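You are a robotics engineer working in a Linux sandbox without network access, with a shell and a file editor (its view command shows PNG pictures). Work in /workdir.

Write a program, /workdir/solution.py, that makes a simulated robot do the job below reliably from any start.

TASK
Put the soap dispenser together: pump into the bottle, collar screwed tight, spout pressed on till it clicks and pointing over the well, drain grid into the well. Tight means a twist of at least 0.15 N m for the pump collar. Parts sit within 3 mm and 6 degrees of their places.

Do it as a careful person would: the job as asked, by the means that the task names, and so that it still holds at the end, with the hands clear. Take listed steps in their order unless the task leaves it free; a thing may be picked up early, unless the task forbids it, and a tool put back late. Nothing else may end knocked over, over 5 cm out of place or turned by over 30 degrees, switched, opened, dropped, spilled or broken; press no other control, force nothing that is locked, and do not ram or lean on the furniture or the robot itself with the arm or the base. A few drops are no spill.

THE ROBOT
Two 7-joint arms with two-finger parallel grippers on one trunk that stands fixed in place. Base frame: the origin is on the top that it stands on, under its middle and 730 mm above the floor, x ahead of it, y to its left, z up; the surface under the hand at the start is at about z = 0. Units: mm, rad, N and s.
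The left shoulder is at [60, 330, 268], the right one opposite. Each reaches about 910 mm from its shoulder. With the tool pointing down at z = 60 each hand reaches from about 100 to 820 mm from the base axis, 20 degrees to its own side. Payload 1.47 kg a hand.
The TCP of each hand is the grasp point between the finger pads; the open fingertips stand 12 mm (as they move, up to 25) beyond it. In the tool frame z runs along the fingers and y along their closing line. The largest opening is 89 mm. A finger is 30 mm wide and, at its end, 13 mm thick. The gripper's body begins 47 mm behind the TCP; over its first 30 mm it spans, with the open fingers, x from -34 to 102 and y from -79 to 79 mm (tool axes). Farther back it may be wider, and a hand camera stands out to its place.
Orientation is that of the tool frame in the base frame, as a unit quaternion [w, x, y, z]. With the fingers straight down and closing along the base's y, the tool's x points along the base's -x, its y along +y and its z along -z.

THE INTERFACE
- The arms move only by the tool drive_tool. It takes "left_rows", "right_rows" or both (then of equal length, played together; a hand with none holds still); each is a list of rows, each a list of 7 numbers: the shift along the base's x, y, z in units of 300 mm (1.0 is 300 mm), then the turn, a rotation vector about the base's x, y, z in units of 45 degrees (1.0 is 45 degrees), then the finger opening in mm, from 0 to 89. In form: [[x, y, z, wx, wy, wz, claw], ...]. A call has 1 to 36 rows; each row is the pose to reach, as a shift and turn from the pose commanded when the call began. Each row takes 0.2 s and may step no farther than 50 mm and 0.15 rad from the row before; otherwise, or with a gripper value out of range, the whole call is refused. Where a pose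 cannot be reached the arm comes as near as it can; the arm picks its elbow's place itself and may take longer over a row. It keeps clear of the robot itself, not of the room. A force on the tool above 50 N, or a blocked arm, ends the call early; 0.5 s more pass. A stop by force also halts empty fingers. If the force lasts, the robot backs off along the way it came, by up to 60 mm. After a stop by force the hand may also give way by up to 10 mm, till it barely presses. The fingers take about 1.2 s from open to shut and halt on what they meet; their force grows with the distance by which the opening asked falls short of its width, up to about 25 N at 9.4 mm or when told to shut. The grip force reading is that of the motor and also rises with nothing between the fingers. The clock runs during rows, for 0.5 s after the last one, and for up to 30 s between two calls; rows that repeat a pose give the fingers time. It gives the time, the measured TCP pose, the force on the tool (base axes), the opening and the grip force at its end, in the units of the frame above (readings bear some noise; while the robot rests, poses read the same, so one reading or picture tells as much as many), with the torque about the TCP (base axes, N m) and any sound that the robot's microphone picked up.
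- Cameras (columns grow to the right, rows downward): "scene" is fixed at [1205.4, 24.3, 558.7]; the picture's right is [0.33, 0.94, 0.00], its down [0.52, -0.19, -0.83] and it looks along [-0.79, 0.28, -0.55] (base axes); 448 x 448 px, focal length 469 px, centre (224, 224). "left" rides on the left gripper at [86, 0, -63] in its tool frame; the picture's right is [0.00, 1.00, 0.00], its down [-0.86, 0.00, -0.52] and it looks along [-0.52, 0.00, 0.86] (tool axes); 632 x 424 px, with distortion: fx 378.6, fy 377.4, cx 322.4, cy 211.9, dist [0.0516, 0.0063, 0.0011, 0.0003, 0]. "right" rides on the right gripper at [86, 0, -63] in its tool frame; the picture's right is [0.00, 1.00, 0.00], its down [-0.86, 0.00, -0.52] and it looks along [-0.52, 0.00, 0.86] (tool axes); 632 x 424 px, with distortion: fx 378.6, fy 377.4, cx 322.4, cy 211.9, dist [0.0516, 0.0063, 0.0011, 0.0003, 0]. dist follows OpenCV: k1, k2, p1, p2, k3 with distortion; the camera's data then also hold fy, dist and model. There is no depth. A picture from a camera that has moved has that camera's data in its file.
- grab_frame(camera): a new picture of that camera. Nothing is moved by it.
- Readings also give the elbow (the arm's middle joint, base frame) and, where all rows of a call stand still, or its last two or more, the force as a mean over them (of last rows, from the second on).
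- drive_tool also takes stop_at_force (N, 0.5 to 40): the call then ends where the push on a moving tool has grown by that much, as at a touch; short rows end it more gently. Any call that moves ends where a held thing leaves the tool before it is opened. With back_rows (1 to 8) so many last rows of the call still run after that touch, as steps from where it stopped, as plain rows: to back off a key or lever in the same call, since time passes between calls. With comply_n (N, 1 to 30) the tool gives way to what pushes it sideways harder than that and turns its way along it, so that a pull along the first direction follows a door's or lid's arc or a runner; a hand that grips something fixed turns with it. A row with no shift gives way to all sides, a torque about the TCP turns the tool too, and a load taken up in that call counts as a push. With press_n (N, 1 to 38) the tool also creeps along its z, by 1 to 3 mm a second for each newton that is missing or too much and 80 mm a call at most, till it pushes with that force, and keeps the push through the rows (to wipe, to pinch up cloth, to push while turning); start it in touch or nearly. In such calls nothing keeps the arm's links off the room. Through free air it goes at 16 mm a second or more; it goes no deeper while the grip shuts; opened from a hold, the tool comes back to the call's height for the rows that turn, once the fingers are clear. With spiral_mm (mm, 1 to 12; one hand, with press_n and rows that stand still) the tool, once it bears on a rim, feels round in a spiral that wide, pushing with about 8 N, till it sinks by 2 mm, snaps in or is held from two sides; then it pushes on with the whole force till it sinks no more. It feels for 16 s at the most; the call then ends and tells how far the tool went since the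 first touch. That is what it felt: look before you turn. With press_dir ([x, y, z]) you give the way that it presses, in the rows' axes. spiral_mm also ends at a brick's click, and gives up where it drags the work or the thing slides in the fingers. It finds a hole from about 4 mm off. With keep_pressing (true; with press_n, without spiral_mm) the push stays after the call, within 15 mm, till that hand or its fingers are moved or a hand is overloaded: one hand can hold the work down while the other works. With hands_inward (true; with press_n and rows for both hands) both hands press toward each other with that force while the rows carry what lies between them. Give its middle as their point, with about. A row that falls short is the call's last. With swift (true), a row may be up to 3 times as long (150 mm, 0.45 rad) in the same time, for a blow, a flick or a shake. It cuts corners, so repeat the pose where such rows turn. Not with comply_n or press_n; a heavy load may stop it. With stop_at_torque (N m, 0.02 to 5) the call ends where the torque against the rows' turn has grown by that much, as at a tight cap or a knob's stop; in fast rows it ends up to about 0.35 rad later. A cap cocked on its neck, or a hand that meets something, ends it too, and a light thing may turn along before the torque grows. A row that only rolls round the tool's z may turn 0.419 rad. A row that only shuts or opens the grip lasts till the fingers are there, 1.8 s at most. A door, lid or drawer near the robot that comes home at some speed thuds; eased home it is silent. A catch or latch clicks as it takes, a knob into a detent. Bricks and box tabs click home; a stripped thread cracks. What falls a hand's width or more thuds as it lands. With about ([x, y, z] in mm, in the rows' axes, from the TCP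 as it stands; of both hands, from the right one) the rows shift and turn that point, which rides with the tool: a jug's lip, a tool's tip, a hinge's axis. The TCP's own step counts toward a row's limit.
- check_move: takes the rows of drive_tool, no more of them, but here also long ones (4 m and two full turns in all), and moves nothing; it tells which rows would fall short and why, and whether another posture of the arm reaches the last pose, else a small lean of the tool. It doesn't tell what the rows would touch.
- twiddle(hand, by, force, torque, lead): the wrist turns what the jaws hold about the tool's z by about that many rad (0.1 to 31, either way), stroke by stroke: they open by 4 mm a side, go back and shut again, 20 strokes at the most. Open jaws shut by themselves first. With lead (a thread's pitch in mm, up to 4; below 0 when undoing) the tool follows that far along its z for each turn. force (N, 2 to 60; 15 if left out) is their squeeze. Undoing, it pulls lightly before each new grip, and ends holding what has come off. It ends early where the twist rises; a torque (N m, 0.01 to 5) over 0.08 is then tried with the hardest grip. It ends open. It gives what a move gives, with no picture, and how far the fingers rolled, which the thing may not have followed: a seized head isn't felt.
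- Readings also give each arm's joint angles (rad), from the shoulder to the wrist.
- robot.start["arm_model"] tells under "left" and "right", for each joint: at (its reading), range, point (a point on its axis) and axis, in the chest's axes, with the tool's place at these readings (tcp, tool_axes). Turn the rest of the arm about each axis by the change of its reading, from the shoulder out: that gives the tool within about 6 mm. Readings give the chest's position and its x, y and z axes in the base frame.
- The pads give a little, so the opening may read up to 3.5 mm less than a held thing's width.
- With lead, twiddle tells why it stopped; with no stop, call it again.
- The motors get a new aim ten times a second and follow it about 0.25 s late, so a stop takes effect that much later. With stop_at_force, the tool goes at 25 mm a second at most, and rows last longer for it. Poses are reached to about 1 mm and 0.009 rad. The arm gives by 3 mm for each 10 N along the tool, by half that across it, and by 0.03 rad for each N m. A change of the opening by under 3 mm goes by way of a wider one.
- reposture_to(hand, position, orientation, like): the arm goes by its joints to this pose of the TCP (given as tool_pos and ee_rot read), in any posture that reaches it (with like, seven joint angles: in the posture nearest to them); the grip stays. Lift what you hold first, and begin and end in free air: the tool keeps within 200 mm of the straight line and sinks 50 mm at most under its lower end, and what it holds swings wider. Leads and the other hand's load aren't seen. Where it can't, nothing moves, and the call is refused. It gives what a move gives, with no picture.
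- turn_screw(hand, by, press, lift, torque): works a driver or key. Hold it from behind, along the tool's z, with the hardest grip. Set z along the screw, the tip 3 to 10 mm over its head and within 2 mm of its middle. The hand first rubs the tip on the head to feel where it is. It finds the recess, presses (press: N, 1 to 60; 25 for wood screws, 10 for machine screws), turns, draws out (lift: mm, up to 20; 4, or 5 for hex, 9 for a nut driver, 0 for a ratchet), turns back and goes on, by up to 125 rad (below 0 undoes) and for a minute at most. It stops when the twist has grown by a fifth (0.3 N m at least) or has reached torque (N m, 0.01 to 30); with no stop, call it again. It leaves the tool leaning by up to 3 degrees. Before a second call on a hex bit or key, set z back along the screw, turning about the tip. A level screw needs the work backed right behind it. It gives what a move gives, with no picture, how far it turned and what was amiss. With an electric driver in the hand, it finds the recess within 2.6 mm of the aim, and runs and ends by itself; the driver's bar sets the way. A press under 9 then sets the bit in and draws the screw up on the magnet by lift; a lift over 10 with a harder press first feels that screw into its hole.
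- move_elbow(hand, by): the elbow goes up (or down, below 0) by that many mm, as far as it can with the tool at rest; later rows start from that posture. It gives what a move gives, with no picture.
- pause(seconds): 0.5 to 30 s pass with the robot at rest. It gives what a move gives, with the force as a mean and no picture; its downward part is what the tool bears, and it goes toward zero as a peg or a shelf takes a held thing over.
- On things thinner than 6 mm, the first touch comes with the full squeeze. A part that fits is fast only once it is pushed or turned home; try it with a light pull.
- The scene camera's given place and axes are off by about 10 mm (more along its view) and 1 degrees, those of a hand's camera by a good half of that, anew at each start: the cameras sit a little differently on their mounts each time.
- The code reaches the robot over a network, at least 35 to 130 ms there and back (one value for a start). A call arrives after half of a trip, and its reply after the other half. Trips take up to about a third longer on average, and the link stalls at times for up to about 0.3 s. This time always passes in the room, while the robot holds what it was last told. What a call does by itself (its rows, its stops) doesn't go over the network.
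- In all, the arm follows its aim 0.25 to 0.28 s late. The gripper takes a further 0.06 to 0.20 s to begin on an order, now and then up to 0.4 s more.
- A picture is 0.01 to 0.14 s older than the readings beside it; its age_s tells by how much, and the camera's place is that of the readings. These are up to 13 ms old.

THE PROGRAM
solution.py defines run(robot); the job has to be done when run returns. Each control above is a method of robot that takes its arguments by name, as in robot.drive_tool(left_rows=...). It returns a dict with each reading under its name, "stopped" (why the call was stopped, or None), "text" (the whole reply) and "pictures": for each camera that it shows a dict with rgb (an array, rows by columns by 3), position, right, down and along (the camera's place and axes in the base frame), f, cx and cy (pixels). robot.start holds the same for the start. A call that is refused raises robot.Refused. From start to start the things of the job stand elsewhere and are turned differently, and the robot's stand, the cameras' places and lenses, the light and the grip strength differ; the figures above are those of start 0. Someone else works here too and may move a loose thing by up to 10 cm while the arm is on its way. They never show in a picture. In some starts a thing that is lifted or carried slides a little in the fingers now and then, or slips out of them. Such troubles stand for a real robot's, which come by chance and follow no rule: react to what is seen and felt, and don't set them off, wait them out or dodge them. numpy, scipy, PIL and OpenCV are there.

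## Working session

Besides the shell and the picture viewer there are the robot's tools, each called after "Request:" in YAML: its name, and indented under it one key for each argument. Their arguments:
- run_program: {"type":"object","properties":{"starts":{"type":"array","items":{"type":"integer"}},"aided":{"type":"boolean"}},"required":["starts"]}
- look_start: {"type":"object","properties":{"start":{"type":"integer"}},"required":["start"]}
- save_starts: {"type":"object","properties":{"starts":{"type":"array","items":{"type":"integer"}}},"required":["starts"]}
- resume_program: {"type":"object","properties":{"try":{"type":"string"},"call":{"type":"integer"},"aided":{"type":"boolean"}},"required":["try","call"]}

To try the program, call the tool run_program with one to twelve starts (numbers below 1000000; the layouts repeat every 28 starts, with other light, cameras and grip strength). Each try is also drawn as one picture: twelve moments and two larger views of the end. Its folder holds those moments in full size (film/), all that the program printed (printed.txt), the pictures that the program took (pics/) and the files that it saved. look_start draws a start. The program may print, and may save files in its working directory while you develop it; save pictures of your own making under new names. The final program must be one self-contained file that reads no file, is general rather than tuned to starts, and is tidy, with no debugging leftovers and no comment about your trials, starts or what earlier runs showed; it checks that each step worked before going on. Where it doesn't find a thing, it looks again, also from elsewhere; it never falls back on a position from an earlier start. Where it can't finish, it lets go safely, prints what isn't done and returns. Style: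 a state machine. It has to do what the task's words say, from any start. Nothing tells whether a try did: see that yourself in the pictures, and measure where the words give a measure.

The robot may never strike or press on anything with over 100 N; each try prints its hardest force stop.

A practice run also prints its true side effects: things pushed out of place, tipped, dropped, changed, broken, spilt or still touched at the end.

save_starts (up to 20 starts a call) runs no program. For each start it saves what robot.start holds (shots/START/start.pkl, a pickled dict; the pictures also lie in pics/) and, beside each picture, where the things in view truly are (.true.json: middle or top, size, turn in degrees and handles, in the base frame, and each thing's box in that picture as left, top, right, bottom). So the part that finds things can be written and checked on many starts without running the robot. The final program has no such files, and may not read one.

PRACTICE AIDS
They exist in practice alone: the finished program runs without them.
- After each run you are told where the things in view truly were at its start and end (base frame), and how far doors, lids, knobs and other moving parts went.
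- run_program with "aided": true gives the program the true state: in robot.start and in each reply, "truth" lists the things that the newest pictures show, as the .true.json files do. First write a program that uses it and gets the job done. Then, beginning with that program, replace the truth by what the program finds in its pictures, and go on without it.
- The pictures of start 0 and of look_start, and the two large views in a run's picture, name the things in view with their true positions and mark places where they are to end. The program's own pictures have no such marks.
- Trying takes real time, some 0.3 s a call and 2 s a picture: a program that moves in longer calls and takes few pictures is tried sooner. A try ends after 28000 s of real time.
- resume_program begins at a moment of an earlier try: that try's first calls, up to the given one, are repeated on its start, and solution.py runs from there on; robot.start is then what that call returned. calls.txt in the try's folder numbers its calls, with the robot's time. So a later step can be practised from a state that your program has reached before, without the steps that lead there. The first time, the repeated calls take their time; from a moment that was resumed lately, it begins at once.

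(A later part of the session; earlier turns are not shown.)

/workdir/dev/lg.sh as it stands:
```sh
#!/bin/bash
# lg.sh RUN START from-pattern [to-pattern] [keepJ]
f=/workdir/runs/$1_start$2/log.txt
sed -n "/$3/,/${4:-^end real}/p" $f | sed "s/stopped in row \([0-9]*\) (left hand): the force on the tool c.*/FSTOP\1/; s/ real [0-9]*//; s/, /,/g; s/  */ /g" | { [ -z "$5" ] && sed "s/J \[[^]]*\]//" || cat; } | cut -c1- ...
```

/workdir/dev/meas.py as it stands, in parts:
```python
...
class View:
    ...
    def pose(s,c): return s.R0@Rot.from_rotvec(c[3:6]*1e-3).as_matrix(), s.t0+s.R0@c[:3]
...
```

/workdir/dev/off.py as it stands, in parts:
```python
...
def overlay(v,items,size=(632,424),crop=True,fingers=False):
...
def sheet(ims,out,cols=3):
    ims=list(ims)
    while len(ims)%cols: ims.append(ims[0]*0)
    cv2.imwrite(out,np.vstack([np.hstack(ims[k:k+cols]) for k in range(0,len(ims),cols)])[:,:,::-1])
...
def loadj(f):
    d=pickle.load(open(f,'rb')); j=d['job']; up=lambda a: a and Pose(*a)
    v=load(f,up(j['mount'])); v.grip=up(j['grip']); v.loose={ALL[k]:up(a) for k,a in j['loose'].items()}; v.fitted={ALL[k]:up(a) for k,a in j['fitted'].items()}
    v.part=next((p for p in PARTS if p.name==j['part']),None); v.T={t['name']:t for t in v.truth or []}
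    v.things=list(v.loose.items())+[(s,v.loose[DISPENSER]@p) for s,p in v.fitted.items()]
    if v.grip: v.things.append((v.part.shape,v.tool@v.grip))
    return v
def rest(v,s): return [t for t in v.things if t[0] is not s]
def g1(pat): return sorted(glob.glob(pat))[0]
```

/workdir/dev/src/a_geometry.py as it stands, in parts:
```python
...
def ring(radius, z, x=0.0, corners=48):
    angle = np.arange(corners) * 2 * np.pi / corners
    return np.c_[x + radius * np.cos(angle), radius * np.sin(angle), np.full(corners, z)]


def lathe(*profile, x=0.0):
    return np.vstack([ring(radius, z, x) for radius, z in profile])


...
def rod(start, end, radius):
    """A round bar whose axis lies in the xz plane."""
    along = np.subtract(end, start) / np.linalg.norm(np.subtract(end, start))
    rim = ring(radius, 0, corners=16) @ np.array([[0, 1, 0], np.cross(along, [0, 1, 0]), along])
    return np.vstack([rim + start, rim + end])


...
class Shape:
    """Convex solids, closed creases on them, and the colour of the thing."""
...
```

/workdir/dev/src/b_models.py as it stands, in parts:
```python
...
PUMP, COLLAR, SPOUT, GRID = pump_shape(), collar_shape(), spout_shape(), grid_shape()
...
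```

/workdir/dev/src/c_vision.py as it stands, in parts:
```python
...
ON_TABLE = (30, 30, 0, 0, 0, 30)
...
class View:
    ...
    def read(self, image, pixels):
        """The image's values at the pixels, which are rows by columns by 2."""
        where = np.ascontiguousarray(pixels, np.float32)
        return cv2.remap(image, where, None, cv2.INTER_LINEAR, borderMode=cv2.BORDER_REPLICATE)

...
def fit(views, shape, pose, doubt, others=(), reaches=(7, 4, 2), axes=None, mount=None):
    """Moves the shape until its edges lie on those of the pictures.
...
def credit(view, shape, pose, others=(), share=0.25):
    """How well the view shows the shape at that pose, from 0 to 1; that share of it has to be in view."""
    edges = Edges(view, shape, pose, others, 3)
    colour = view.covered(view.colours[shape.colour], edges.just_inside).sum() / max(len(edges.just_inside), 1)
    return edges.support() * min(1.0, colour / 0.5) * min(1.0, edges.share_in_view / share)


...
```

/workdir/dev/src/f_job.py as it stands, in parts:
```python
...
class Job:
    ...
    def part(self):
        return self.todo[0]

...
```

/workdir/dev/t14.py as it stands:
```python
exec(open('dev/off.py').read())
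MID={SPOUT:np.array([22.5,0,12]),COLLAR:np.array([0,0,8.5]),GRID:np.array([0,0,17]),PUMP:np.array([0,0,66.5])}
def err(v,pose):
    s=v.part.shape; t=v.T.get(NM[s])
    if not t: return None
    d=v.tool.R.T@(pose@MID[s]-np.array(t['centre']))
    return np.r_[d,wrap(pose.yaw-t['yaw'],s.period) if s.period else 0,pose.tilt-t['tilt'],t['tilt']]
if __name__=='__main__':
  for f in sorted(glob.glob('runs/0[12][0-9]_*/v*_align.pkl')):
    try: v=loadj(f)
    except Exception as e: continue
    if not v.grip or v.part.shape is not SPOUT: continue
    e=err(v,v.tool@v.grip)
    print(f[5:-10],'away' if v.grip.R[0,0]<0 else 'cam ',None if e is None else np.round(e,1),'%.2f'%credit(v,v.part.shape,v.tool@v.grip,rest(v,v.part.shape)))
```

```bash
cd /workdir; cat > dev/t15.py <<'E'
exec(open('dev/t14.py').read().split("if __name__")[0])
prev=None
for f in sorted(glob.glob('runs/0[12][0-9]_*/v*_align.pkl'),key=lambda f:(f.split('/')[1],int(f.split('/v')[1].split('_')[0]))):
    try: v=loadj(f)
    except Exception as e: continue
    n=int(f.split('/v')[1].split('_')[0]); first=prev!=(f.split('/')[1],n-1); prev=(f.split('/')[1],n)
    if not v.grip: continue
    if first: g0=v.grip
    s=v.part.shape; o=rest(v,s); pose=v.tool@g0
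    closing=v.tool.R[:,1]; across=np.cross(closing,pose.R[:,2]); axes=np.c_[across,np.cross(pose.R[:,2],across),pose.R[:,2]]
    out=[]
    for doubt in (None,(.15,.15,.15,.1,.1,.1),(.3,.3,.3,.1,.3,.3),(4,1,4,.5,8,4)):
        if doubt and not s.period: doubt=doubt[:5]+(0,)
        p=pose if doubt is None else fit([v],s,pose,doubt,o,axes=axes)[0]
        e=err(v,p)
        out.append('%.2f [%s]'%(credit(v,s,p,o),'' if e is None else ' '.join('%4.1f'%x for x in e[:5])))
    print('%-22s'%f[5:-10].replace('start',''),'*' if first else ' ','A' if s is SPOUT and g0.R[0,0]<0 else ' ',' | '.join(out))
E
timeout 500 python dev/t15.py | sort -t_ -k3,3 -s
```

```text
021_8/v24_collar           0.46 [-0.7 -0.3  0.3  0.0  0.3] | 1.00 [-0.9 -0.5 -0.3  0.0  0.3] | 1.00 [-0.7 -0.5 -0.5  0.0  0.4] | 1.00 [-0.0 -0.5 -1.0  0.0  0.3]
021_9/v22_collar           0.60 [-1.1 -0.1  0.5  0.0  0.2] | 0.95 [-1.1 -0.6  0.0  0.0  0.2] | 0.99 [-0.5 -0.7 -0.4  0.0  0.4] | 0.99 [ 0.1 -0.7 -0.8  0.0  0.0]
021_6/v20_collar           0.61 [-0.3 -0.4  0.1  0.0  0.3] | 0.99 [-0.4 -0.4 -0.4  0.0  0.3] | 1.00 [-0.1 -0.4 -0.7  0.0  0.4] | 1.00 [ 0.5 -0.4 -1.2  0.0  0.1]
021_3/v24_collar           0.88 [-0.9  0.0 -0.3  0.0 -0.5] | 0.99 [-0.7  0.2 -0.6  0.0 -0.6] | 0.97 [-0.2  0.2 -1.1  0.0 -0.8] | 0.99 [ 0.3  0.3 -1.5  0.0 -0.8]
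021_1/v20_collar           0.89 [-1.5 -0.5 -0.1  0.0  0.3] | 0.98 [-1.3 -0.7 -0.2  0.0  0.3] | 0.99 [-0.9 -0.7 -0.4  0.0  0.5] | 1.00 [-0.2 -0.7 -1.0  0.0  0.1]
021_0/v20_collar           0.98 [-0.1 -0.4  0.1  0.0  0.3] | 0.98 [-0.0 -0.4 -0.1  0.0  0.3] | 0.98 [ 0.2 -0.4 -0.3  0.0  0.3] | 0.98 [ 0.5 -0.4 -0.5  0.0  0.2]
021_10/v20_collar          0.39 [-0.4 -0.3  0.3  0.0 -0.5] | 1.00 [-0.8 -0.2 -0.1  0.0 -0.5] | 1.00 [-0.7 -0.1 -0.3  0.0 -0.6] | 1.00 [-0.4 -0.1 -0.6  0.0 -0.6]
021_11/v20_collar          0.86 [-0.9 -0.4  0.5  0.0  0.3] | 0.95 [-0.8 -0.7  0.4  0.0  0.3] | 0.99 [-0.4 -0.9 -0.1  0.0  0.5] | 1.00 [ 0.2 -0.9 -0.7  0.0  0.3]
016_0/v19_collar       *   0.28 [-0.2  0.2  1.2  0.0  0.2] | 0.98 [-0.7  0.1  0.3  0.0  0.2] | 0.98 [-0.4  0.1 -0.1  0.0  0.3] | 0.98 [ 0.2  0.0 -0.6  0.0  0.3]
021_9/v21_collar       *   0.46 [-1.1  0.2  0.6  0.0  0.1] | 0.99 [-1.2 -0.2 -0.1  0.0  0.1] | 1.00 [-0.8 -0.3 -0.4  0.0  0.2] | 1.00 [-0.3 -0.3 -0.8  0.0  0.1]
021_3/v23_collar       *   0.65 [-0.4  0.0 -0.2  0.0  0.1] | 0.97 [-0.4  0.1 -0.7  0.0  0.1] | 0.97 [ 0.1  0.2 -1.2  0.0  0.2] | 0.96 [ 0.6  0.2 -1.6  0.0  0.4]
021_0/v19_collar       *   0.66 [ 0.2  0.1 -0.1  0.0  0.4] | 0.98 [ 0.0  0.2 -0.5  0.0  0.4] | 0.99 [ 0.2  0.2 -0.7  0.0  0.6] | 0.98 [ 0.5  0.2 -1.0  0.0  0.6]
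021_8/v23_collar       *   0.67 [-1.2 -0.1 -0.1  0.0  0.3] | 1.00 [-1.3 -0.4 -0.5  0.0  0.3] | 1.00 [-1.0 -0.5 -0.8  0.0  0.3] | 1.00 [-0.4 -0.5 -1.2  0.0  0.3]
021_6/v19_collar       *   0.83 [-0.1  0.2 -0.5  0.0  0.3] | 1.00 [-0.1  0.5 -0.8  0.0  0.3] | 1.00 [ 0.3  0.6 -1.1  0.0  0.4] | 1.00 [ 0.9  0.6 -1.7  0.0  0.2]
016_6/v22_collar       *   0.85 [-0.8 -0.1  0.2  0.0  0.3] | 0.85 [-0.7  0.1  0.0  0.0  0.3] | 0.98 [-0.1  0.2 -0.5  0.0  0.4] | 1.00 [ 1.1  0.3 -1.5  0.0  0.4]
016_3/v18_collar       *   0.91 [-1.2  0.3 -0.0  0.0  0.3] | 0.99 [-0.8  0.4 -0.1  0.0  0.4] | 0.99 [-0.4  0.5 -0.4  0.0  0.6] | 0.99 [ 0.0  0.5 -0.8  0.0  0.5]
016_5/v18_collar       *   0.93 [-0.2  0.5  0.5  0.0  0.3] | 0.96 [-0.0  0.5  0.4  0.0  0.3] | 0.99 [ 0.3  0.4  0.1  0.0  0.2] | 0.99 [ 1.1  0.4 -0.7  0.0  0.4]
016_1/v18_collar       *   0.93 [-0.7 -0.2  0.4  0.0  0.2] | 0.98 [-0.6 -0.5  0.2  0.0  0.2] | 0.99 [-0.3 -0.6 -0.0  0.0  0.4] | 0.99 [ 0.3 -0.6 -0.5  0.0  0.1]
016_2/v18_collar       *   0.98 [-0.4  0.2  0.3  0.0  0.2] | 0.98 [-0.5  0.2  0.1  0.0  0.2] | 0.99 [-0.3  0.2 -0.1  0.0  0.4] | 0.98 [ 0.1  0.2 -0.4  0.0  0.5]
021_1/v19_collar       *   0.99 [-0.9  0.3 -0.4  0.0  0.3] | 1.00 [-0.8  0.2 -0.6  0.0  0.3] | 1.00 [-0.5  0.2 -0.9  0.0  0.4] | 0.99 [ 0.2  0.2 -1.5  0.0  0.1]
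021_10/v19_collar      *   0.39 [-0.6 -0.2  0.6  0.0  0.2] | 0.99 [-0.9  0.1  0.1  0.0  0.1] | 0.99 [-0.8  0.1 -0.1  0.0  0.1] | 1.00 [-0.3  0.2 -0.6  0.0  0.6]
021_11/v19_collar      *   0.91 [-1.1 -0.2 -0.5  0.0  0.3] | 0.98 [-0.8 -0.4 -0.6  0.0  0.3] | 0.98 [-0.5 -0.5 -0.9  0.0  0.5] | 0.98 [ 0.1 -0.5 -1.4  0.0  0.3]
021_3/v49_grid             0.35 [-1.5  0.4  1.5 -0.0  0.2] | 0.77 [-2.0  0.5  1.1 -0.2  0.0] | 0.79 [-1.4  0.3  0.4 -0.5 -0.5] | 0.83 [-0.7  0.0 -0.2 -0.1 -0.2]
016_5/v36_grid             0.37 [-3.3 -0.2 -6.1 -0.5 -0.3] | 0.53 [-2.6  0.2 -5.8 -0.5 -0.5] | 0.63 [-2.3  1.2 -5.3 -0.4  0.2] | 0.65 [-2.2  1.5 -5.0  0.1  0.9]
021_1/v39_grid             0.45 [-0.2  0.5 -0.1  0.5  0.5] | 0.87 [-0.6  0.2 -0.6  0.5  0.4] | 0.86 [-0.6  0.2 -0.7  0.5  0.3] | 0.86 [-0.7  0.2 -0.8  0.7  0.0]
021_8/v52_grid             0.51 [-0.4  0.5 -1.3  0.0  0.1] | 0.84 [ 0.4 -0.0 -0.5 -0.0  0.1] | 0.84 [ 0.4 -0.1 -0.5 -0.1  0.1] | 0.83 [ 0.4 -0.1 -0.4 -0.2  0.2]
016_2/v52_grid             0.65 [-1.0 -0.4  0.1 -0.4  0.3] | 0.87 [-0.5 -0.7 -0.1 -0.3  0.4] | 0.87 [-0.4 -0.7 -0.3 -0.3  0.4] | 0.87 [-0.3 -0.7 -0.4 -0.3  0.4]
021_0/v43_grid             0.71 [-0.4 -0.0 -0.3  0.4  0.3] | 0.86 [-0.1  0.2 -0.6  0.3  0.2] | 0.87 [-0.2  0.2 -0.6  0.2  0.3] | 0.87 [-0.2  0.2 -0.6  0.2  0.3]
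021_3/v43_grid             0.72 [-0.5 -0.3  0.1 -0.5 -0.4] | 0.87 [ 0.1 -0.4 -0.8 -0.4 -0.6] | 0.86 [ 0.2 -0.5 -1.1 -0.3 -0.7] | 0.85 [ 0.3 -0.5 -1.2 -0.2 -0.9]
021_9/v47_grid             0.75 [-0.4  0.0 -0.3  0.9  0.2] | 0.92 [-0.2 -0.7 -0.8  1.0  0.1] | 0.90 [-0.1 -0.8 -1.0  0.9  0.2] | 0.81 [-0.1 -0.9 -1.1  1.0  0.2]
021_10/v39_grid            0.75 [-0.3 -0.4  0.0  0.5 -0.3] | 0.86 [-0.3 -0.9 -0.1  0.6 -0.5] | 0.85 [-0.3 -1.0 -0.1  0.5 -0.5] | 0.85 [-0.3 -1.0 -0.1  0.3 -0.8]
021_11/v133_grid           0.35 [-1.5  0.2 -6.7  0.3  0.7] | 0.39 [-1.2  0.6 -7.0  0.2  0.6] | 0.52 [-0.4  0.9 -7.8  0.4  0.1] | 0.53 [ 0.5  0.3 -9.9  1.0  1.1]
021_11/v134_grid           0.39 [-2.3 -0.4 -6.0  0.3  0.7] | 0.50 [-1.6 -0.3 -6.0  0.4  0.5] | 0.50 [-1.4  0.5 -7.0  0.4  0.1] | 0.50 [-1.1  0.4 -7.5  0.6  0.3]
021_11/v132_grid           0.82 [ 0.5 -0.3  0.5  0.4  0.2] | 0.88 [ 0.6 -0.8  0.3  0.4  0.1] | 0.88 [ 0.5 -0.8  0.3  0.3  0.2] | 0.88 [ 0.5 -0.8  0.3  0.3  0.3]
016_5/v35_grid         *   0.35 [-3.3  0.4 -5.8 -0.4  0.1] | 0.52 [-2.7  0.6 -5.6 -0.4  0.1] | 0.52 [-2.8  0.8 -5.4 -0.4  0.2] | 0.55 [-1.3  1.2 -7.1  0.2  1.3]
021_3/v48_grid         *   0.36 [-1.5 -0.0  0.7  0.5 -1.7] | 0.78 [-2.0  0.2  0.6  0.3 -1.6] | 0.79 [-1.8  0.0  0.3  0.1 -1.5] | 0.80 [-0.9 -0.3 -0.6  0.1 -0.6]
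021_8/v51_grid         *   0.45 [-0.4 -0.3 -1.1  0.4  0.1] | 0.82 [ 0.4 -0.5 -0.2  0.5  0.1] | 0.82 [ 0.3 -0.5 -0.1  0.5  0.0] | 0.83 [ 0.3 -0.5 -0.1  0.6  0.1]
021_0/v42_grid         *   0.62 [-0.5 -0.2 -0.5  0.4  0.4] | 0.86 [-0.0  0.0 -0.7  0.3  0.7] | 0.87 [ 0.0  0.0 -0.9  0.2  0.8] | 0.86 [ 0.1  0.0 -0.9  0.2  0.9]
021_1/v38_grid         *   0.72 [ 0.4  0.3 -0.1 -0.0  0.2] | 0.88 [ 0.2  0.2 -0.7  0.1  0.2] | 0.87 [ 0.2  0.2 -0.9  0.2  0.4] | 0.87 [ 0.2  0.2 -0.9  0.4  0.7]
016_1/v35_grid         *   0.72 [-1.1 -0.1 -0.0  0.1  0.4] | 0.85 [-0.8 -0.6 -0.3  0.3  0.4] | 0.84 [-0.7 -0.5 -0.4  0.4  0.5] | 0.84 [-0.7 -0.5 -0.5  0.5  0.7]
021_9/v46_grid         *   0.73 [ 0.0  0.1 -0.2  0.9  0.2] | 0.82 [ 0.3 -0.7 -0.7  0.9  0.1] | 0.81 [ 0.3 -0.7 -0.8  0.9  0.2] | 0.80 [ 0.4 -0.8 -0.8  1.0  0.2]
021_3/v42_grid         *   0.77 [-0.4 -0.5  0.5  0.1  0.2] | 0.84 [-0.1 -0.7 -0.1  0.1  0.0] | 0.82 [-0.1 -0.8 -0.3 -0.0  0.3] | 0.82 [-0.1 -0.8 -0.3  0.4  0.6]
016_2/v51_grid         *   0.82 [-1.0  0.6 -0.1 -0.4  0.3] | 0.86 [-1.0  0.2 -0.4 -0.3  0.3] | 0.86 [-0.9  0.1 -0.5 -0.3  0.4] | 0.87 [-0.9  0.1 -0.6 -0.3  0.4]
021_10/v38_grid        *   0.78 [ 0.1 -0.2  0.5  0.4  0.2] | 0.87 [ 0.0 -0.6  0.2  0.5  0.1] | 0.84 [-0.0 -0.6  0.2  0.6  0.2] | 0.85 [-0.0 -0.6  0.2  0.5  0.2]
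021_11/v131_grid       *   0.83 [ 0.4  0.5  0.3  0.4  0.2] | 0.89 [ 0.5  0.0 -0.1  0.4  0.1] | 0.89 [ 0.5 -0.0 -0.1  0.3  0.3] | 0.89 [ 0.6 -0.0 -0.1  0.3  0.3]
021_9/v14_pump             0.54 [-0.3  0.2 -0.6  0.0  0.4] | 0.77 [-0.5 -0.1 -0.8  0.0  0.3] | 0.79 [-0.5 -0.2 -0.8  0.0  0.2] | 0.78 [ 0.1 -0.3 -1.5  0.0  0.3]
021_9/v13_pump             0.57 [-0.3  0.4  0.7  0.0 -0.4] | 0.77 [-0.9  0.0  0.3  0.0 -0.5] | 0.74 [-1.0 -0.1  0.4  0.0 -0.7] | 0.78 [ 1.6 -0.1 -2.9  0.0  0.2]
021_1/v12_pump             0.70 [-1.3  0.3 -0.3  0.0  0.3] | 0.74 [-1.5  0.1 -0.5  0.0  0.2] | 0.75 [-1.4  0.0 -0.6  0.0  0.2] | 0.77 [-1.0 -0.0 -0.2  0.0  1.0]
021_3/v12_pump             0.72 [-0.5  0.8  0.3  0.0  0.0] | 0.73 [-0.8  0.7  0.1  0.0 -0.1] | 0.72 [-0.8  0.6  0.1  0.0 -0.2] | 0.78 [-0.5  0.6  0.9  0.0 -1.6]
016_0/v12_pump             0.72 [-0.9 -0.3  0.2  0.0  0.2] | 0.73 [-0.8 -0.3  0.2  0.0  0.2] | 0.75 [-0.7 -0.3  0.2  0.0  0.2] | 0.78 [-0.1 -0.2  1.0  0.0 -1.6]
021_0/v12_pump             0.75 [ 0.1 -0.2  0.4  0.0  0.4] | 0.81 [ 0.3 -0.3  0.4  0.0  0.4] | 0.83 [ 0.5 -0.3  0.3  0.0  0.4] | 0.84 [ 1.0 -0.1  1.2  0.0 -0.7]
021_8/v12_pump             0.77 [-0.6  0.1 -0.4  0.0  0.2] | 0.78 [-0.9  0.1 -0.6  0.0  0.0] | 0.77 [-0.8  0.1 -0.6  0.0 -0.1] | 0.78 [-0.6 -0.1 -0.1  0.0 -0.8]
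021_6/v12_pump             0.79 [-0.4  0.3 -0.1  0.0  0.3] | 0.81 [-0.5  0.3 -0.1  0.0  0.2] | 0.82 [-0.5  0.2 -0.1  0.0  0.2] | 0.85 [-0.6  0.1  0.9  0.0 -0.8]
021_11/v12_pump            0.71 [-0.3 -0.4 -0.4  0.0  0.3] | 0.79 [-0.4 -0.6 -0.5  0.0  0.3] | 0.78 [-0.2 -0.7 -0.6  0.0  0.3] | 0.78 [ 0.0 -0.7  0.3  0.0 -0.8]
021_10/v12_pump            0.81 [-0.5  0.2 -0.5  0.0 -0.2] | 0.81 [-0.4  0.3 -0.4  0.0 -0.1] | 0.81 [-0.5  0.3 -0.4  0.0 -0.1] | 0.81 [-0.8  0.4  1.7  0.0 -1.6]
021_3/v11_pump         *   0.64 [-0.0  0.6 -0.2  0.0  0.2] | 0.73 [-0.5  0.7 -0.5  0.0  0.1] | 0.71 [-0.7  0.7 -0.4  0.0  0.2] | 0.75 [-0.8  0.8  0.9  0.0  1.8]
016_5/v11_pump         *   0.66 [ 0.3  0.2  0.2  0.0  0.1] | 0.88 [ 0.1  0.5  0.1  0.0  0.3] | 0.84 [ 0.1  0.5 -0.2  0.0  0.5] | 0.91 [ 0.2  0.5  0.9  0.0  1.7]
021_9/v12_pump         *   0.66 [-1.1  0.2 -0.0  0.0  0.0] | 0.73 [-1.1 -0.3 -0.1  0.0  0.1] | 0.77 [-1.0 -0.4 -0.1  0.0  0.0] | 0.79 [-0.1 -0.6 -0.5  0.0  0.8]
016_3/v11_pump         *   0.68 [ 0.0  0.3  0.4  0.0  0.1] | 0.81 [-0.3  0.2  0.2  0.0  0.0] | 0.80 [-0.4  0.3  0.3  0.0  0.2] | 0.79 [-0.6  0.3  1.6  0.0  1.5]
016_2/v11_pump         *   0.70 [-0.1  0.2 -0.0  0.0  0.3] | 0.66 [-0.2  0.3 -0.1  0.0  0.2] | 0.67 [-0.3  0.3 -0.1  0.0  0.2] | 0.77 [-0.5  0.2  1.9  0.0  1.9]
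016_0/v11_pump         *   0.71 [-0.2 -0.6  0.3  0.0  0.1] | 0.75 [-0.1 -0.6  0.3  0.0  0.1] | 0.75 [-0.0 -0.6  0.3  0.0  0.1] | 0.79 [ 0.4 -0.5  1.2  0.0  1.7]
021_1/v11_pump         *   0.71 [-1.5  0.4  0.3  0.0  0.3] | 0.69 [-1.4  0.2  0.3  0.0  0.3] | 0.72 [-1.3  0.2  0.1  0.0  0.2] | 0.72 [-0.6  0.1 -0.4  0.0  0.2]
016_1/v11_pump         *   0.72 [-0.8  0.1 -0.4  0.0  0.4] | 0.81 [-0.8 -0.2 -0.4  0.0  0.4] | 0.80 [-0.9 -0.3 -0.3  0.0  0.3] | 0.83 [-1.2 -0.3  1.1  0.0  1.0]
021_0/v11_pump         *   0.75 [-0.7  0.1  0.3  0.0  0.2] | 0.84 [-0.6 -0.0  0.3  0.0  0.3] | 0.83 [-0.4 -0.0  0.1  0.0  0.3] | 0.84 [ 0.1  0.1  0.7  0.0  1.6]
021_8/v11_pump         *   0.79 [-0.5  0.3 -0.0  0.0  0.2] | 0.77 [-0.6  0.2 -0.1  0.0  0.2] | 0.79 [-0.5  0.1 -0.2  0.0  0.3] | 0.83 [-0.7  0.0  0.9  0.0  1.2]
016_6/v11_pump         *   0.83 [ 0.1  0.2  0.3  0.0  0.1] | 0.82 [-0.1  0.1  0.3  0.0  0.0] | 0.83 [-0.1  0.1  0.3  0.0  0.0] | 0.84 [-0.2  0.1  1.5  0.0  1.4]
021_6/v11_pump         *   0.84 [-0.6  0.5 -0.3  0.0  0.4] | 0.85 [-0.7  0.5 -0.3  0.0  0.4] | 0.83 [-0.8  0.5 -0.2  0.0  0.4] | 0.88 [-1.0  0.4  1.2  0.0  2.1]
021_11/v11_pump        *   0.80 [-1.0  0.0  0.4  0.0  0.1] | 0.81 [-1.0 -0.2  0.3  0.0  0.0] | 0.80 [-0.8 -0.2  0.2  0.0  0.1] | 0.81 [-0.4 -0.2  0.9  0.0  1.3]
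021_10/v11_pump        *   0.81 [-1.3 -0.2  0.4  0.0  0.1] | 0.82 [-1.3 -0.3  0.4  0.0  0.1] | 0.84 [-1.2 -0.3  0.4  0.0  0.1] | 0.81 [-1.7 -0.2  2.7  0.0  2.2]
021_6/v31_spout            0.36 [-2.2 -0.1 -24.9  2.4 -14.6] | 0.41 [-2.4 -0.1 -25.2  2.4 -14.6] | 0.41 [-2.3 -0.1 -25.4  2.3 -14.9] | 0.39 [-3.0 -0.4 -24.6  1.5 -16.3]
021_6/v32_spout            0.39 [-3.0 -0.8 -24.8  2.6 -12.8] | 0.41 [-3.0 -0.7 -24.9  2.6 -12.8] | 0.41 [-2.9 -0.8 -25.0  2.5 -13.0] | 0.44 [-3.9 -0.9 -23.7  1.8 -15.4]
021_0/v35_spout            0.55 [-1.1 -0.4  1.0  0.9  0.2] | 0.91 [-1.3 -0.1  0.5  0.7  0.2] | 0.93 [-1.1 -0.2  0.2  0.3  0.2] | 0.91 [-0.4 -0.2 -0.5  0.3  0.2]
021_3/v35_spout            0.64 [-0.8  0.4  0.2 -0.4 -0.4] | 0.96 [-1.2  0.0 -0.5 -0.4 -0.4] | 0.96 [-1.1  0.0 -0.7 -0.4 -0.3] | 0.98 [-0.6  0.0 -0.8 -0.4 -0.6]
021_1/v31_spout            0.73 [-1.7  0.5  0.1  0.3 -0.2] | 0.93 [-1.7  0.1 -0.1  0.3 -0.2] | 0.93 [-1.5  0.1 -0.4  0.4 -0.4] | 0.95 [ 0.1  0.1 -2.0  0.4 -0.7]
021_9/v39_spout            0.80 [ 0.0 -0.4 -1.4  0.2 -0.2] | 0.95 [-0.1 -0.7 -1.6  0.2 -0.2] | 0.95 [-0.2 -0.7 -1.6  0.1 -0.3] | 0.96 [-0.6 -0.7 -1.2 -0.0 -0.9]
021_3/v77_spout            0.89 [-1.9 -0.1  0.5  0.0 -0.9] | 0.94 [-1.8 -0.2  0.0 -0.1 -0.9] | 0.95 [-1.5 -0.2 -0.3 -0.4 -0.9] | 0.97 [-0.8 -0.2 -0.8 -0.5 -0.9]
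021_10/v31_spout           0.73 [-1.2 -0.8  0.8  0.7 -0.5] | 0.90 [-1.5 -0.7  0.5  0.5 -0.5] | 0.91 [-1.5 -0.8  0.4 -0.1 -0.8] | 0.91 [-1.1 -0.9 -0.1 -0.5 -0.8]
021_9/v33_spout          A 0.29 [-0.1  0.1  0.6 -0.9  0.0] | 0.79 [-0.7  0.0 -0.1 -0.9 -0.1] | 0.88 [-1.0  0.2  0.1 -0.9 -0.3] | 0.93 [-1.9  0.0 -1.1 -0.5  4.7]
021_8/v42_spout          A 0.64 [-0.3 -0.0 -0.2 -0.2  0.2] | 0.74 [-0.5 -0.0 -0.5 -0.1  0.2] | 0.77 [-0.6 -0.0 -0.4  0.1  0.3] | 0.98 [-2.8  0.6  1.9  1.1  2.7]
021_8/v44_spout          A 0.68 [ 0.0 -0.1  0.2 -0.0  0.2] | 0.82 [-0.2 -0.1  0.0 -0.0  0.1] | 0.82 [-0.3 -0.1  0.1  0.2  0.1] | 0.92 [-1.6 -0.0 -0.5 -0.6  4.3]
021_8/v43_spout          A 0.76 [-0.5 -0.6  0.4 -0.5 -0.0] | 0.81 [-0.7 -0.4  0.3 -0.4 -0.1] | 0.82 [-0.9 -0.2  0.5 -0.2 -0.1] | 0.98 [-3.0 -0.1  2.7 -0.3 -2.3]
021_6/v30_spout        *   0.39 [-2.9 -0.4 -24.7  2.5 -32.8] | 0.38 [-3.0 -0.3 -24.8  2.5 -32.8] | 0.40 [-3.0 -0.3 -25.1  2.5 -32.9] | 0.46 [-2.1 -0.2 -26.0  2.6 -31.2]
016_5/v28_spout        *   0.60 [-1.2 -0.5  1.1 -0.4 -2.7] | 0.96 [-1.4  0.2  0.6 -0.6 -2.8] | 0.94 [-1.3  0.3  0.5 -0.7 -2.7] | 0.95 [-0.8  0.2 -0.1 -0.6 -2.5]
016_3/v59_spout        *   0.62 [-1.5  1.4 -0.2 -2.9  0.2] | 0.71 [-1.6  1.1 -0.5 -2.8  0.2] | 0.71 [-1.5  1.1 -0.5 -2.7  0.2] | 0.71 [-1.5  0.9 -0.4 -2.7  0.8]
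016_1/v28_spout        *   0.65 [-1.6  0.0  0.4 -0.0  0.3] | 0.93 [-1.8 -0.5  0.0  0.1  0.3] | 0.93 [-1.7 -0.6 -0.3 -0.0  0.6] | 0.93 [-0.7 -0.6 -1.3 -0.2  1.1]
021_0/v34_spout        *   0.67 [-1.0 -0.1  0.6  0.5  0.2] | 0.92 [-1.1  0.2  0.1  0.3  0.2] | 0.93 [-0.9  0.1 -0.2 -0.1  0.2] | 0.94 [-0.3  0.1 -0.9 -0.2  0.3]
021_3/v34_spout        *   0.72 [-1.0  0.3  0.1  0.2  0.1] | 0.96 [-1.3  0.1 -0.7  0.2  0.2] | 0.97 [-1.2  0.1 -0.9  0.2  0.3] | 0.98 [-0.6  0.1 -1.2  0.1  0.5]
021_3/v76_spout        *   0.73 [-1.2 -0.0  0.3 -0.0 -0.9] | 0.96 [-1.3 -0.3 -0.2 -0.1 -0.9] | 0.97 [-1.0 -0.4 -0.6 -0.4 -1.0] | 0.98 [-0.3 -0.4 -1.1 -0.6 -0.9]
021_1/v30_spout        *   0.75 [-1.3  0.2  0.5  0.3  0.3] | 0.91 [-1.5  0.0  0.1  0.4  0.3] | 0.93 [-1.1 -0.0 -0.2  0.5  0.1] | 0.95 [ 0.0 -0.1 -1.8  0.4  1.2]
021_9/v38_spout        *   0.76 [ 0.2 -0.3 -1.2  0.1 -1.9] | 0.95 [ 0.1 -0.6 -1.4  0.2 -1.9] | 0.95 [ 0.2 -0.6 -1.5  0.1 -1.8] | 0.95 [ 0.1 -0.7 -1.3 -0.1 -1.4]
021_9/v32_spout        * A 0.29 [ 0.3 -0.5  0.5 -0.8  0.0] | 0.73 [-0.2 -0.5 -0.1 -0.8  0.1] | 0.84 [-0.6 -0.4  0.1 -0.9  0.3] | 0.94 [-1.8 -1.3 -0.8 -2.3  4.8]
021_8/v41_spout        * A 0.40 [ 0.6 -0.4  0.5 -0.4 -0.7] | 0.70 [ 0.3 -0.2  0.1 -0.3 -0.7] | 0.75 [ 0.1 -0.1  0.1 -0.1 -0.7] | 0.93 [-1.0  0.3 -0.4 -0.5  2.9]
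016_2/v44_spout        * A 0.80 [-0.2 -0.5 -0.2 -2.1  0.1] | 0.82 [-0.2 -0.6 -0.2 -2.1  0.1] | 0.85 [-0.2 -0.8 -0.1 -2.5  0.1] | 0.88 [-0.1 -1.0 -0.2 -3.3  0.5]
021_11/v124_spout        A 0.39 [-0.7 -3.8 -0.5 -9.0 -2.1] | 0.57 [-1.1 -3.5 -0.8 -9.0 -2.1] | 0.66 [-1.5 -3.1 -0.6 -8.7 -2.1] | 0.71 [-1.9 -2.8 -1.1 -8.2 -3.1]
021_11/v122_spout        A 0.45 [-0.7 -4.0 -0.2 -9.4 -2.3] | 0.57 [-1.0 -3.7 -0.4 -9.4 -2.3] | 0.63 [-1.2 -3.3 -0.3 -9.1 -2.4] | 0.75 [-1.9 -3.0 -0.6 -8.4 -4.7]
021_11/v123_spout        A 0.50 [-0.6 -3.9 -0.5 -9.5 -2.3] | 0.59 [-0.9 -3.6 -0.6 -9.5 -2.3] | 0.65 [-1.2 -3.2 -0.4 -9.2 -2.2] | 0.72 [-1.7 -2.9 -0.9 -8.4 -4.5]
021_10/v30_spout       *   0.86 [-1.0 -0.6  0.7  0.7  0.1] | 0.91 [-1.3 -0.6  0.5  0.5  0.2] | 0.92 [-1.3 -0.7  0.4  0.1  0.4] | 0.94 [-0.8 -0.7 -0.2 -0.4  0.8]
021_11/v121_spout      * A 0.27 [-0.2 -3.6  0.2 -9.4 -1.8] | 0.51 [-0.6 -3.5 -0.2 -9.3 -1.8] | 0.60 [-0.9 -3.3 -0.1 -9.1 -1.8] | 0.73 [-1.6 -3.0 -0.5 -8.3  0.6]
```

```bash
cd /workdir; cat > dev/t16.py <<'E'
exec(open('dev/t14.py').read().split("if __name__")[0])
ims=[]
for f in ['021_start9/v32','021_start8/v41','021_start11/v124','021_start3/v34']:
    v=loadj(g1('runs/%s*'%f)); s=SPOUT; o=rest(v,s); pose=v.tool@v.grip
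    closing=v.tool.R[:,1]; across=np.cross(closing,pose.R[:,2]); axes=np.c_[across,np.cross(pose.R[:,2],across),pose.R[:,2]]
    p=fit([v],s,pose,(.3,.3,.3,.1,.3,.3),o,axes=axes)[0]
    ims.append(overlay(v,[(s,p,o)],size=(480,640)))
    v.raw=np.clip(v.raw*1.0,0,255).astype(np.uint8)
sheet(ims,'dev/o.png',4)
E
timeout 200 python dev/t16.py
```

```text
(no output)
```

View /workdir/dev/o.png

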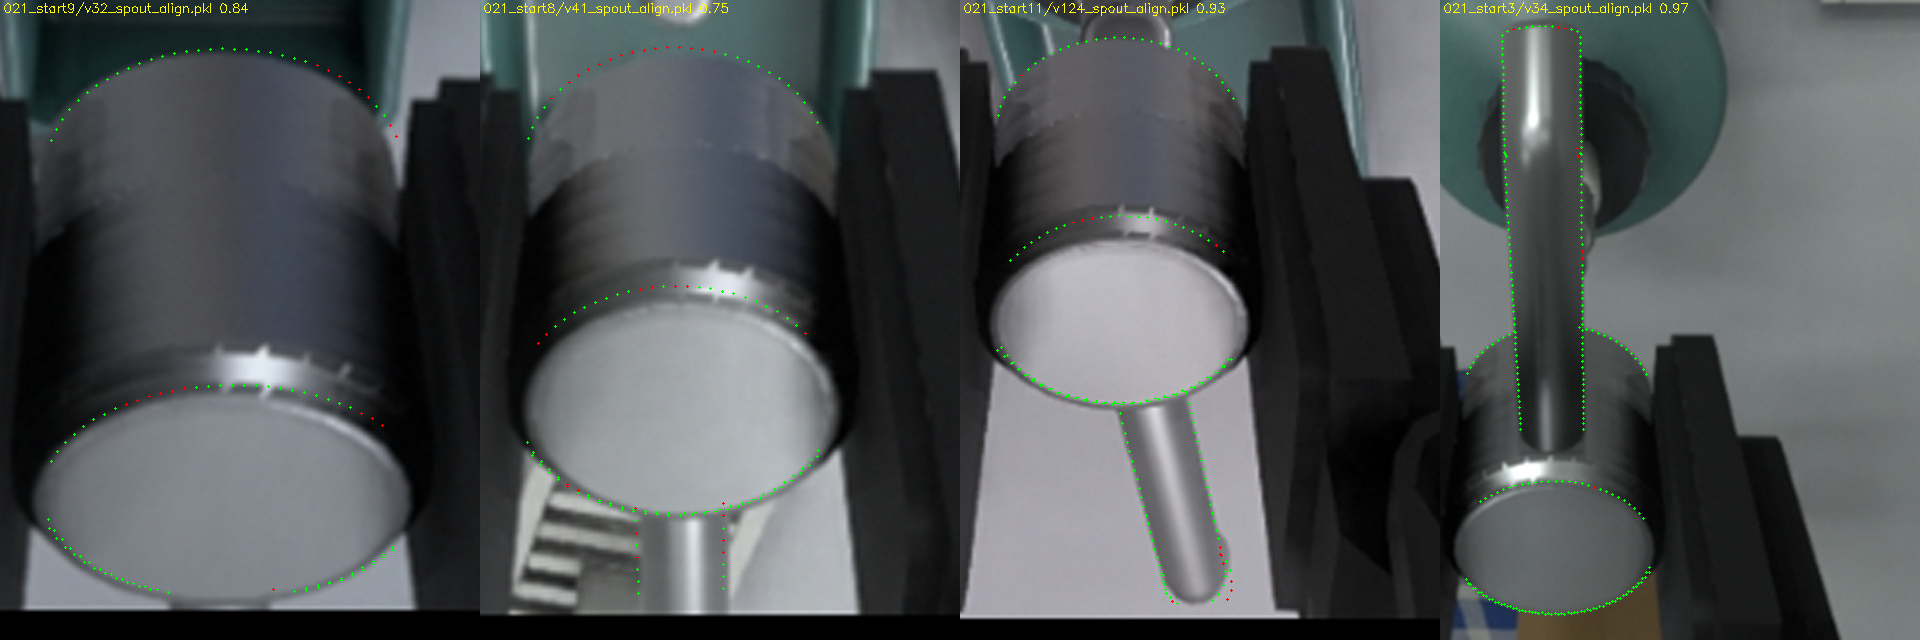

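```bash
cd /workdir; cat > dev/t17.py <<'E'
exec(open('dev/t14.py').read().split("if __name__")[0])
A=['021_start9/v32','021_start8/v41','016_start2/v44']; Cm=['016_start1/v28','021_start0/v34','021_start3/v34','021_start1/v30','021_start10/v30','021_start3/v76']
VA=[loadj(g1('runs/%s*'%f)) for f in A]; VC=[loadj(g1('runs/%s*'%f)) for f in Cm]
VT=[loadj(g1('runs/021_start%s*'%f)) for f in ('9/v30','9/v31','8/v32','8/v33','0/v32','0/v33','1/v28','1/v29','10/v28','10/v29')]
def mk(rc,z0,prof):
    head=lathe((13,z0),*prof)
    return Shape("spout",[head,rod((11,0,18),(47,0,18),3.5),rod((47,0,18),(56.5,0,12.5),3.5)],[ring(rc,24)],"metal")
for prof in ([(13,22),(11.5,24)],[(13,22),(12.4,23.4),(11,24)]):
  for z0 in (0,.6):
    for rc in (10.2,10.6,11,11.3):
        s=mk(rc,z0,prof); out=[]
        for VV in (VA,VC):
            c=[];E=[];cf=[]
            for v in VV:
                o=rest(v,SPOUT); pose=v.tool@v.grip
                closing=v.tool.R[:,1]; across=np.cross(closing,pose.R[:,2]); axes=np.c_[across,np.cross(pose.R[:,2],across),pose.R[:,2]]
                p=fit([v],s,pose,(.3,.3,.3,.1,.3,.3),o,axes=axes)[0]; c.append(credit(v,s,p,o))
                p=fit([v],s,pose,(4,1,4,.5,8,4),o,axes=axes)[0]; cf.append(credit(v,s,p,o)); E.append(err(v,p)[[0,2,4]])
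            out.append('%.2f %.2f %s'%(np.mean(c),np.mean(cf),np.round(np.mean(E,0),1)))
        c=[];E=[]
        for v in VT:
            o=rest(v,SPOUT); p=fit([v],s,v.loose[SPOUT],ON_TABLE,o)[0]; c.append(credit(v,s,p,o)); E.append(err(v,p)[0])
        print(len(prof),z0,rc,' | '.join(out),'| table %.2f %.1f'%(np.mean(c),np.mean(E)))
E
timeout 500 python dev/t17.py
```

```text
2 0 10.2 0.84 0.91 [ 0.4 -1.5  1.2] | 0.86 0.90 [-0.2 -1.4  0.5] | table 0.81 -0.9
2 0 10.6 0.93 0.93 [-0.1 -0.5  0.2] | 0.91 0.94 [-0.3 -1.1  0.5] | table 0.83 -0.8
2 0 11 0.92 0.92 [-1.1  0.   2.5] | 0.94 0.95 [-0.5 -1.   0.3] | table 0.83 -0.8
2 0 11.3 0.81 0.92 [-1.  -0.5  2.8] | 0.94 0.95 [-0.4 -1.1  0.5] | table 0.82 -0.7
2 0.6 10.2 0.84 0.92 [ 1.1 -1.8  0.8] | 0.86 0.89 [ 0.3 -1.9  1.1] | table 0.80 -0.7
2 0.6 10.6 0.93 0.94 [ 0.6 -0.8  0.3] | 0.90 0.94 [ 0.3 -1.9  0.9] | table 0.82 -0.7
2 0.6 11 0.90 0.92 [-0.3 -0.3  2.7] | 0.93 0.95 [ 0.1 -1.7  1. ] | table 0.82 -0.7
2 0.6 11.3 0.88 0.92 [-0.6 -0.3  2.4] | 0.93 0.95 [ 0.1 -1.7  1. ] | table 0.81 -0.6
3 0 10.2 0.84 0.89 [ 0.2 -1.3  1.2] | 0.87 0.88 [-0.2 -1.4  0.4] | table 0.80 -0.9
3 0 10.6 0.94 0.94 [-0.4 -0.3  0.3] | 0.91 0.92 [-0.3 -1.1  0.5] | table 0.83 -0.8
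3 0 11 0.92 0.93 [-1.1  0.   2.6] | 0.94 0.95 [-0.5 -1.   0.3] | table 0.82 -0.8
3 0 11.3 0.83 0.92 [-0.9 -0.5  2.8] | 0.95 0.95 [-0.4 -1.1  0.4] | table 0.80 -0.7
3 0.6 10.2 0.83 0.88 [ 1.  -1.7  0.8] | 0.85 0.88 [ 0.4 -2.   0.9] | table 0.80 -0.7
3 0.6 10.6 0.94 0.95 [ 0.4 -0.6  0.3] | 0.89 0.93 [ 0.2 -1.8  0.8] | table 0.81 -0.7
3 0.6 11 0.89 0.93 [-0.4 -0.2  2.8] | 0.93 0.96 [ 0.2 -1.9  1.1] | table 0.82 -0.7
3 0.6 11.3 0.88 0.92 [-0.3 -0.7  2.4] | 0.93 0.95 [ 0.1 -1.7  0.9] | table 0.81 -0.6
```

```bash
cd /workdir; for s in 0 1 8 9 10 11; do echo "-- $s"; W=150 dev/lg.sh 021 $s "== insert spout" "== inspect spout" | grep -v "^==" | head -14; done
```

```text
-- 0
 #111 drive5 t369 [598.3 271.5 182.2] h78.6 l-21.0 F [0.26,0.06,-0.17] Tz 0.03 gap 25.9 24.8  
 approach miss [-0.08 -0.55 0.33 0.46 0.1 0.2 ]
 #112 drive19 t371 [598.8 271.5 177.7] h78.6 l-21.1 F [-1.3,0.2,0.3] Tz -0.03 gap 25.9 25.0  FSTOP6
 #113 drive2 t372 [598.8 271.5 177.8] h78.6 l-21.0 F [-1.1,0.4,0.4] Tz 0.02 gap 25.9 25.2  
 #114 drive15 t373 [598.8 271.5 177.8] h78.6 l-21.0 F [-1.8,-0.1,-0.2] Tz 0.0 gap 25.9 24.9  FSTOP3
 #115 drive2 t374 [597.6 271.1 177.9] h78.5 l-21.0 F [0.0,0.2,-0.3] Tz 0.0 gap 25.9 24.9  
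 #116 drive15 t376 [597.7 271.2 169.5] h78.6 l-20.8 F [-1.9,0.6,-2.7] Tz -0.02 gap 25.9 24.8  FSTOP9
 #117 drive3 t378 [598.9 270.7 170.7] h78.6 l-20.8 F [-0.46,0.47,-0.47] Tz 0.02 gap 37.8 0.1  
-- 1
 #101 drive4 t334 [619.9 280.5 182.2] h97.5 l-9.3 F [-0.07,-0.21,-0.46] Tz 0.0 gap 25.7 27.7  
 #102 drive3 t335 [620. 279.2 181.2] h97.5 l-9.3 F [-0.27,0.07,0.0] Tz -0.03 gap 25.7 28.3  
 approach miss [ 0.04 0.29 -0.6 -0.18 -0.07 -0.18]
 #103 drive19 t337 [619.5 279.3 175.1] h97.5 l-9.2 F [-0.8,1.3,0.4] Tz -0.02 gap 25.7 28.1  FSTOP7
 #104 drive2 t338 [618.8 279.4 176.2] h97.5 l-9.3 F [0.3,0.4,-1.0] Tz 0.01 gap 25.7 28.0  
 #105 drive15 t341 [619.4 279.4 167.6] h97.5 l-9.1 F [0.4,1.2,-1.7] Tz -0.02 gap 25.7 28.0  FSTOP9
 #106 drive3 t342 [619.5 279.6 168.5] h96.9 l-9.5 F [-0.01,-0.02,-0.19] Tz 0.02 gap 38.1 0.1  
-- 8
 #135 drive4 t456 [576.3 216.4 181.5] h-93.2 l0.8 F [0.03,0.37,-0.21] Tz 0.01 gap 26.2 28.1  
 #136 drive3 t457 [576.6 218. 181.8] h-93.2 l0.8 F [0.1,0.08,-0.14] Tz 0.0 gap 26.2 28.3  
 approach miss [ 0.4 -0.34 0.1 0.01 0.05 0.05]
 #137 drive19 t459 [577. 218.3 174.2] h-93.2 l0.8 F [-0.3,0.7,0.0] Tz -0.01 gap 26.2 27.5  FSTOP10
 #138 drive2 t460 [577.1 218.2 174.2] h-93.2 l0.8 F [-1.2,-0.1,-0.3] Tz 0.0 gap 26.2 28.1  
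 #139 drive13 t462 [577. 218.3 174.1] h-93.2 l0.8 F [-0.4,0.8,0.7] Tz 0.01 gap 26.2 27.8  FSTOP3
 #140 drive2 t463 [577.1 218.3 174.2] h-93.2 l0.8 F [0.0,0.8,0.8] Tz 0.01 gap 26.2 27.8  
 #141 drive13 t465 [576.7 219. 166.4] h-93.2 l0.9 F [0.3,0.8,0.4] Tz -0.01 gap 26.2 27.3  FSTOP9
 #142 drive3 t467 [577.1 218.4 166.4] h-93.2 l0.9 F [-0.24,0.42,0.22] Tz -0.02 gap 37.9 0.1  
-- 9
 #102 drive5 t343 [604.5 253.9 180.2] h-91.0 l-6.2 F [-0.25,0.01,-0.43] Tz 0.02 gap 26.1 26.8  
 approach miss [-0.31 0.41 -0.46 0.18 0.03 0.01]
 #103 drive19 t345 [603.8 254.5 173.7] h-91.0 l-6.2 F [-0.3,0.8,2.2] Tz 0.01 gap 25.6 27.0  FSTOP9
 #104 drive2 t346 [604.1 254.2 173.8] h-91.0 l-6.3 F [-0.6,1.9,0.7] Tz -0.01 gap 25.6 26.8  
 #105 drive14 t347 [604.2 254. 174.1] h-91.0 l-6.2 F [-0.2,0.8,-0.3] Tz 0.02 gap 25.6 27.5  FSTOP3
 #106 drive2 t348 [604.3 254.1 174.1] h-91.0 l-6.2 F [-0.2,0.1,1.6] Tz 0.02 gap 25.6 26.8  
 #107 drive14 t350 [604.2 254.4 173.8] h-91.0 l-6.2 F [-0.5,-0.2,0.6] Tz 0.01 gap 25.6 27.0  FSTOP4
 #108 drive2 t351 [604.3 254.4 173.9] h-91.0 l-6.2 F [-0.7,0.2,0.2] Tz 0.01 gap 25.6 26.9  
 #109 drive14 t352 [603.8 254.5 173.7] h-91.0 l-6.2 F [-0.2,1.1,0.8] Tz -0.01 gap 25.6 26.7  FSTOP3
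 #110 drive2 t353 [603.8 254.4 173.7] h-91.0 l-6.2 F [0.3,1.4,-0.3] Tz -0.02 gap 25.6 26.9  
 #111 drive14 t355 [603.8 254.6 173.3] h-91.0 l-6.2 F [-0.5,0.1,-1.1] Tz 0.01 gap 25.6 26.6  FSTOP4
 #112 drive2 t356 [603.8 254.6 173.4] h-91.0 l-6.2 F [-0.8,0.8,-0.6] Tz -0.01 gap 25.6 26.5  
 #113 drive14 t358 [604. 255.5 165.9] h-91.1 l-6.0 F [1.3,1.6,-1.4] Tz -0.04 gap 25.6 26.5  FSTOP9
 #114 drive3 t360 [603.4 253.9 166.8] h-91.1 l-6.5 F [0.06,0.26,-0.27] Tz -0.02 gap 38.0 0.2  
-- 10
 #100 drive5 t335 [590.1 282. 183.1] h78.9 l-20.5 F [-0.08,-0.11,-0.05] Tz -0.01 gap 25.5 21.8  
 #101 drive3 t336 [591.3 282.1 184. ] h78.9 l-20.5 F [0.1,0.0,-0.11] Tz 0.0 gap 25.5 21.9  
 approach miss [-0.35 0.01 -0.38 -0.18 0.08 -0.01]
 #102 drive19 t338 [591. 281.7 178.1] h78.9 l-20.6 F [0.2,0.1,-0.1] Tz -0.01 gap 25.5 21.6  FSTOP7
 #103 drive2 t339 [591. 281.6 178.1] h78.9 l-20.6 F [-0.16,0.14,0.05] Tz -0.03 gap 25.5 22.1  
 #104 drive14 t340 [591. 281.7 177.8] h78.9 l-20.6 F [-0.4,0.0,-1.1] Tz 0.01 gap 25.5 22.4  FSTOP3
 #105 drive2 t341 [591. 281.7 177.8] h78.9 l-20.6 F [0.5,1.2,-0.4] Tz -0.02 gap 25.5 22.0  
 #106 drive14 t344 [590.9 282.4 170.1] h78.8 l-21.0 F [-0.2,-0.4,-1.4] Tz -0.01 gap 25.5 22.3  FSTOP9
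 #107 drive3 t345 [591.7 282.9 171.4] h78.8 l-21.0 F [-0.52,-0.16,0.0] Tz 0.01 gap 38.1 0.1  
-- 11
 #397 drive5 t1522 [585.6 285.8 180.1] h-102.2 l1.7 F [0.03,0.04,-0.29] Tz -0.03 gap 25.6 27.9  
 approach miss [-0.43 0.26 0.28 0.19 -0.05 0.25]
 #398 drive19 t1525 [585. 286.7 173.4] h-102.2 l1.6 F [-0.7,0.7,0.2] Tz 0.01 gap 25.6 28.0  FSTOP8
 #399 drive2 t1526 [585.1 286.5 173.6] h-102.2 l1.6 F [-0.7,0.6,-0.3] Tz -0.01 gap 25.6 28.2  
 #400 drive13 t1528 [584.5 286.9 165.3] h-102.3 l1.4 F [0.9,2.6,-1.1] Tz -0.08 gap 25.6 27.9  FSTOP10
 #401 drive3 t1530 [584.4 286. 165.4] h-101.9 l1.4 F [-0.25,0.46,-0.38] Tz 0.01 gap 37.6 0.2  
```

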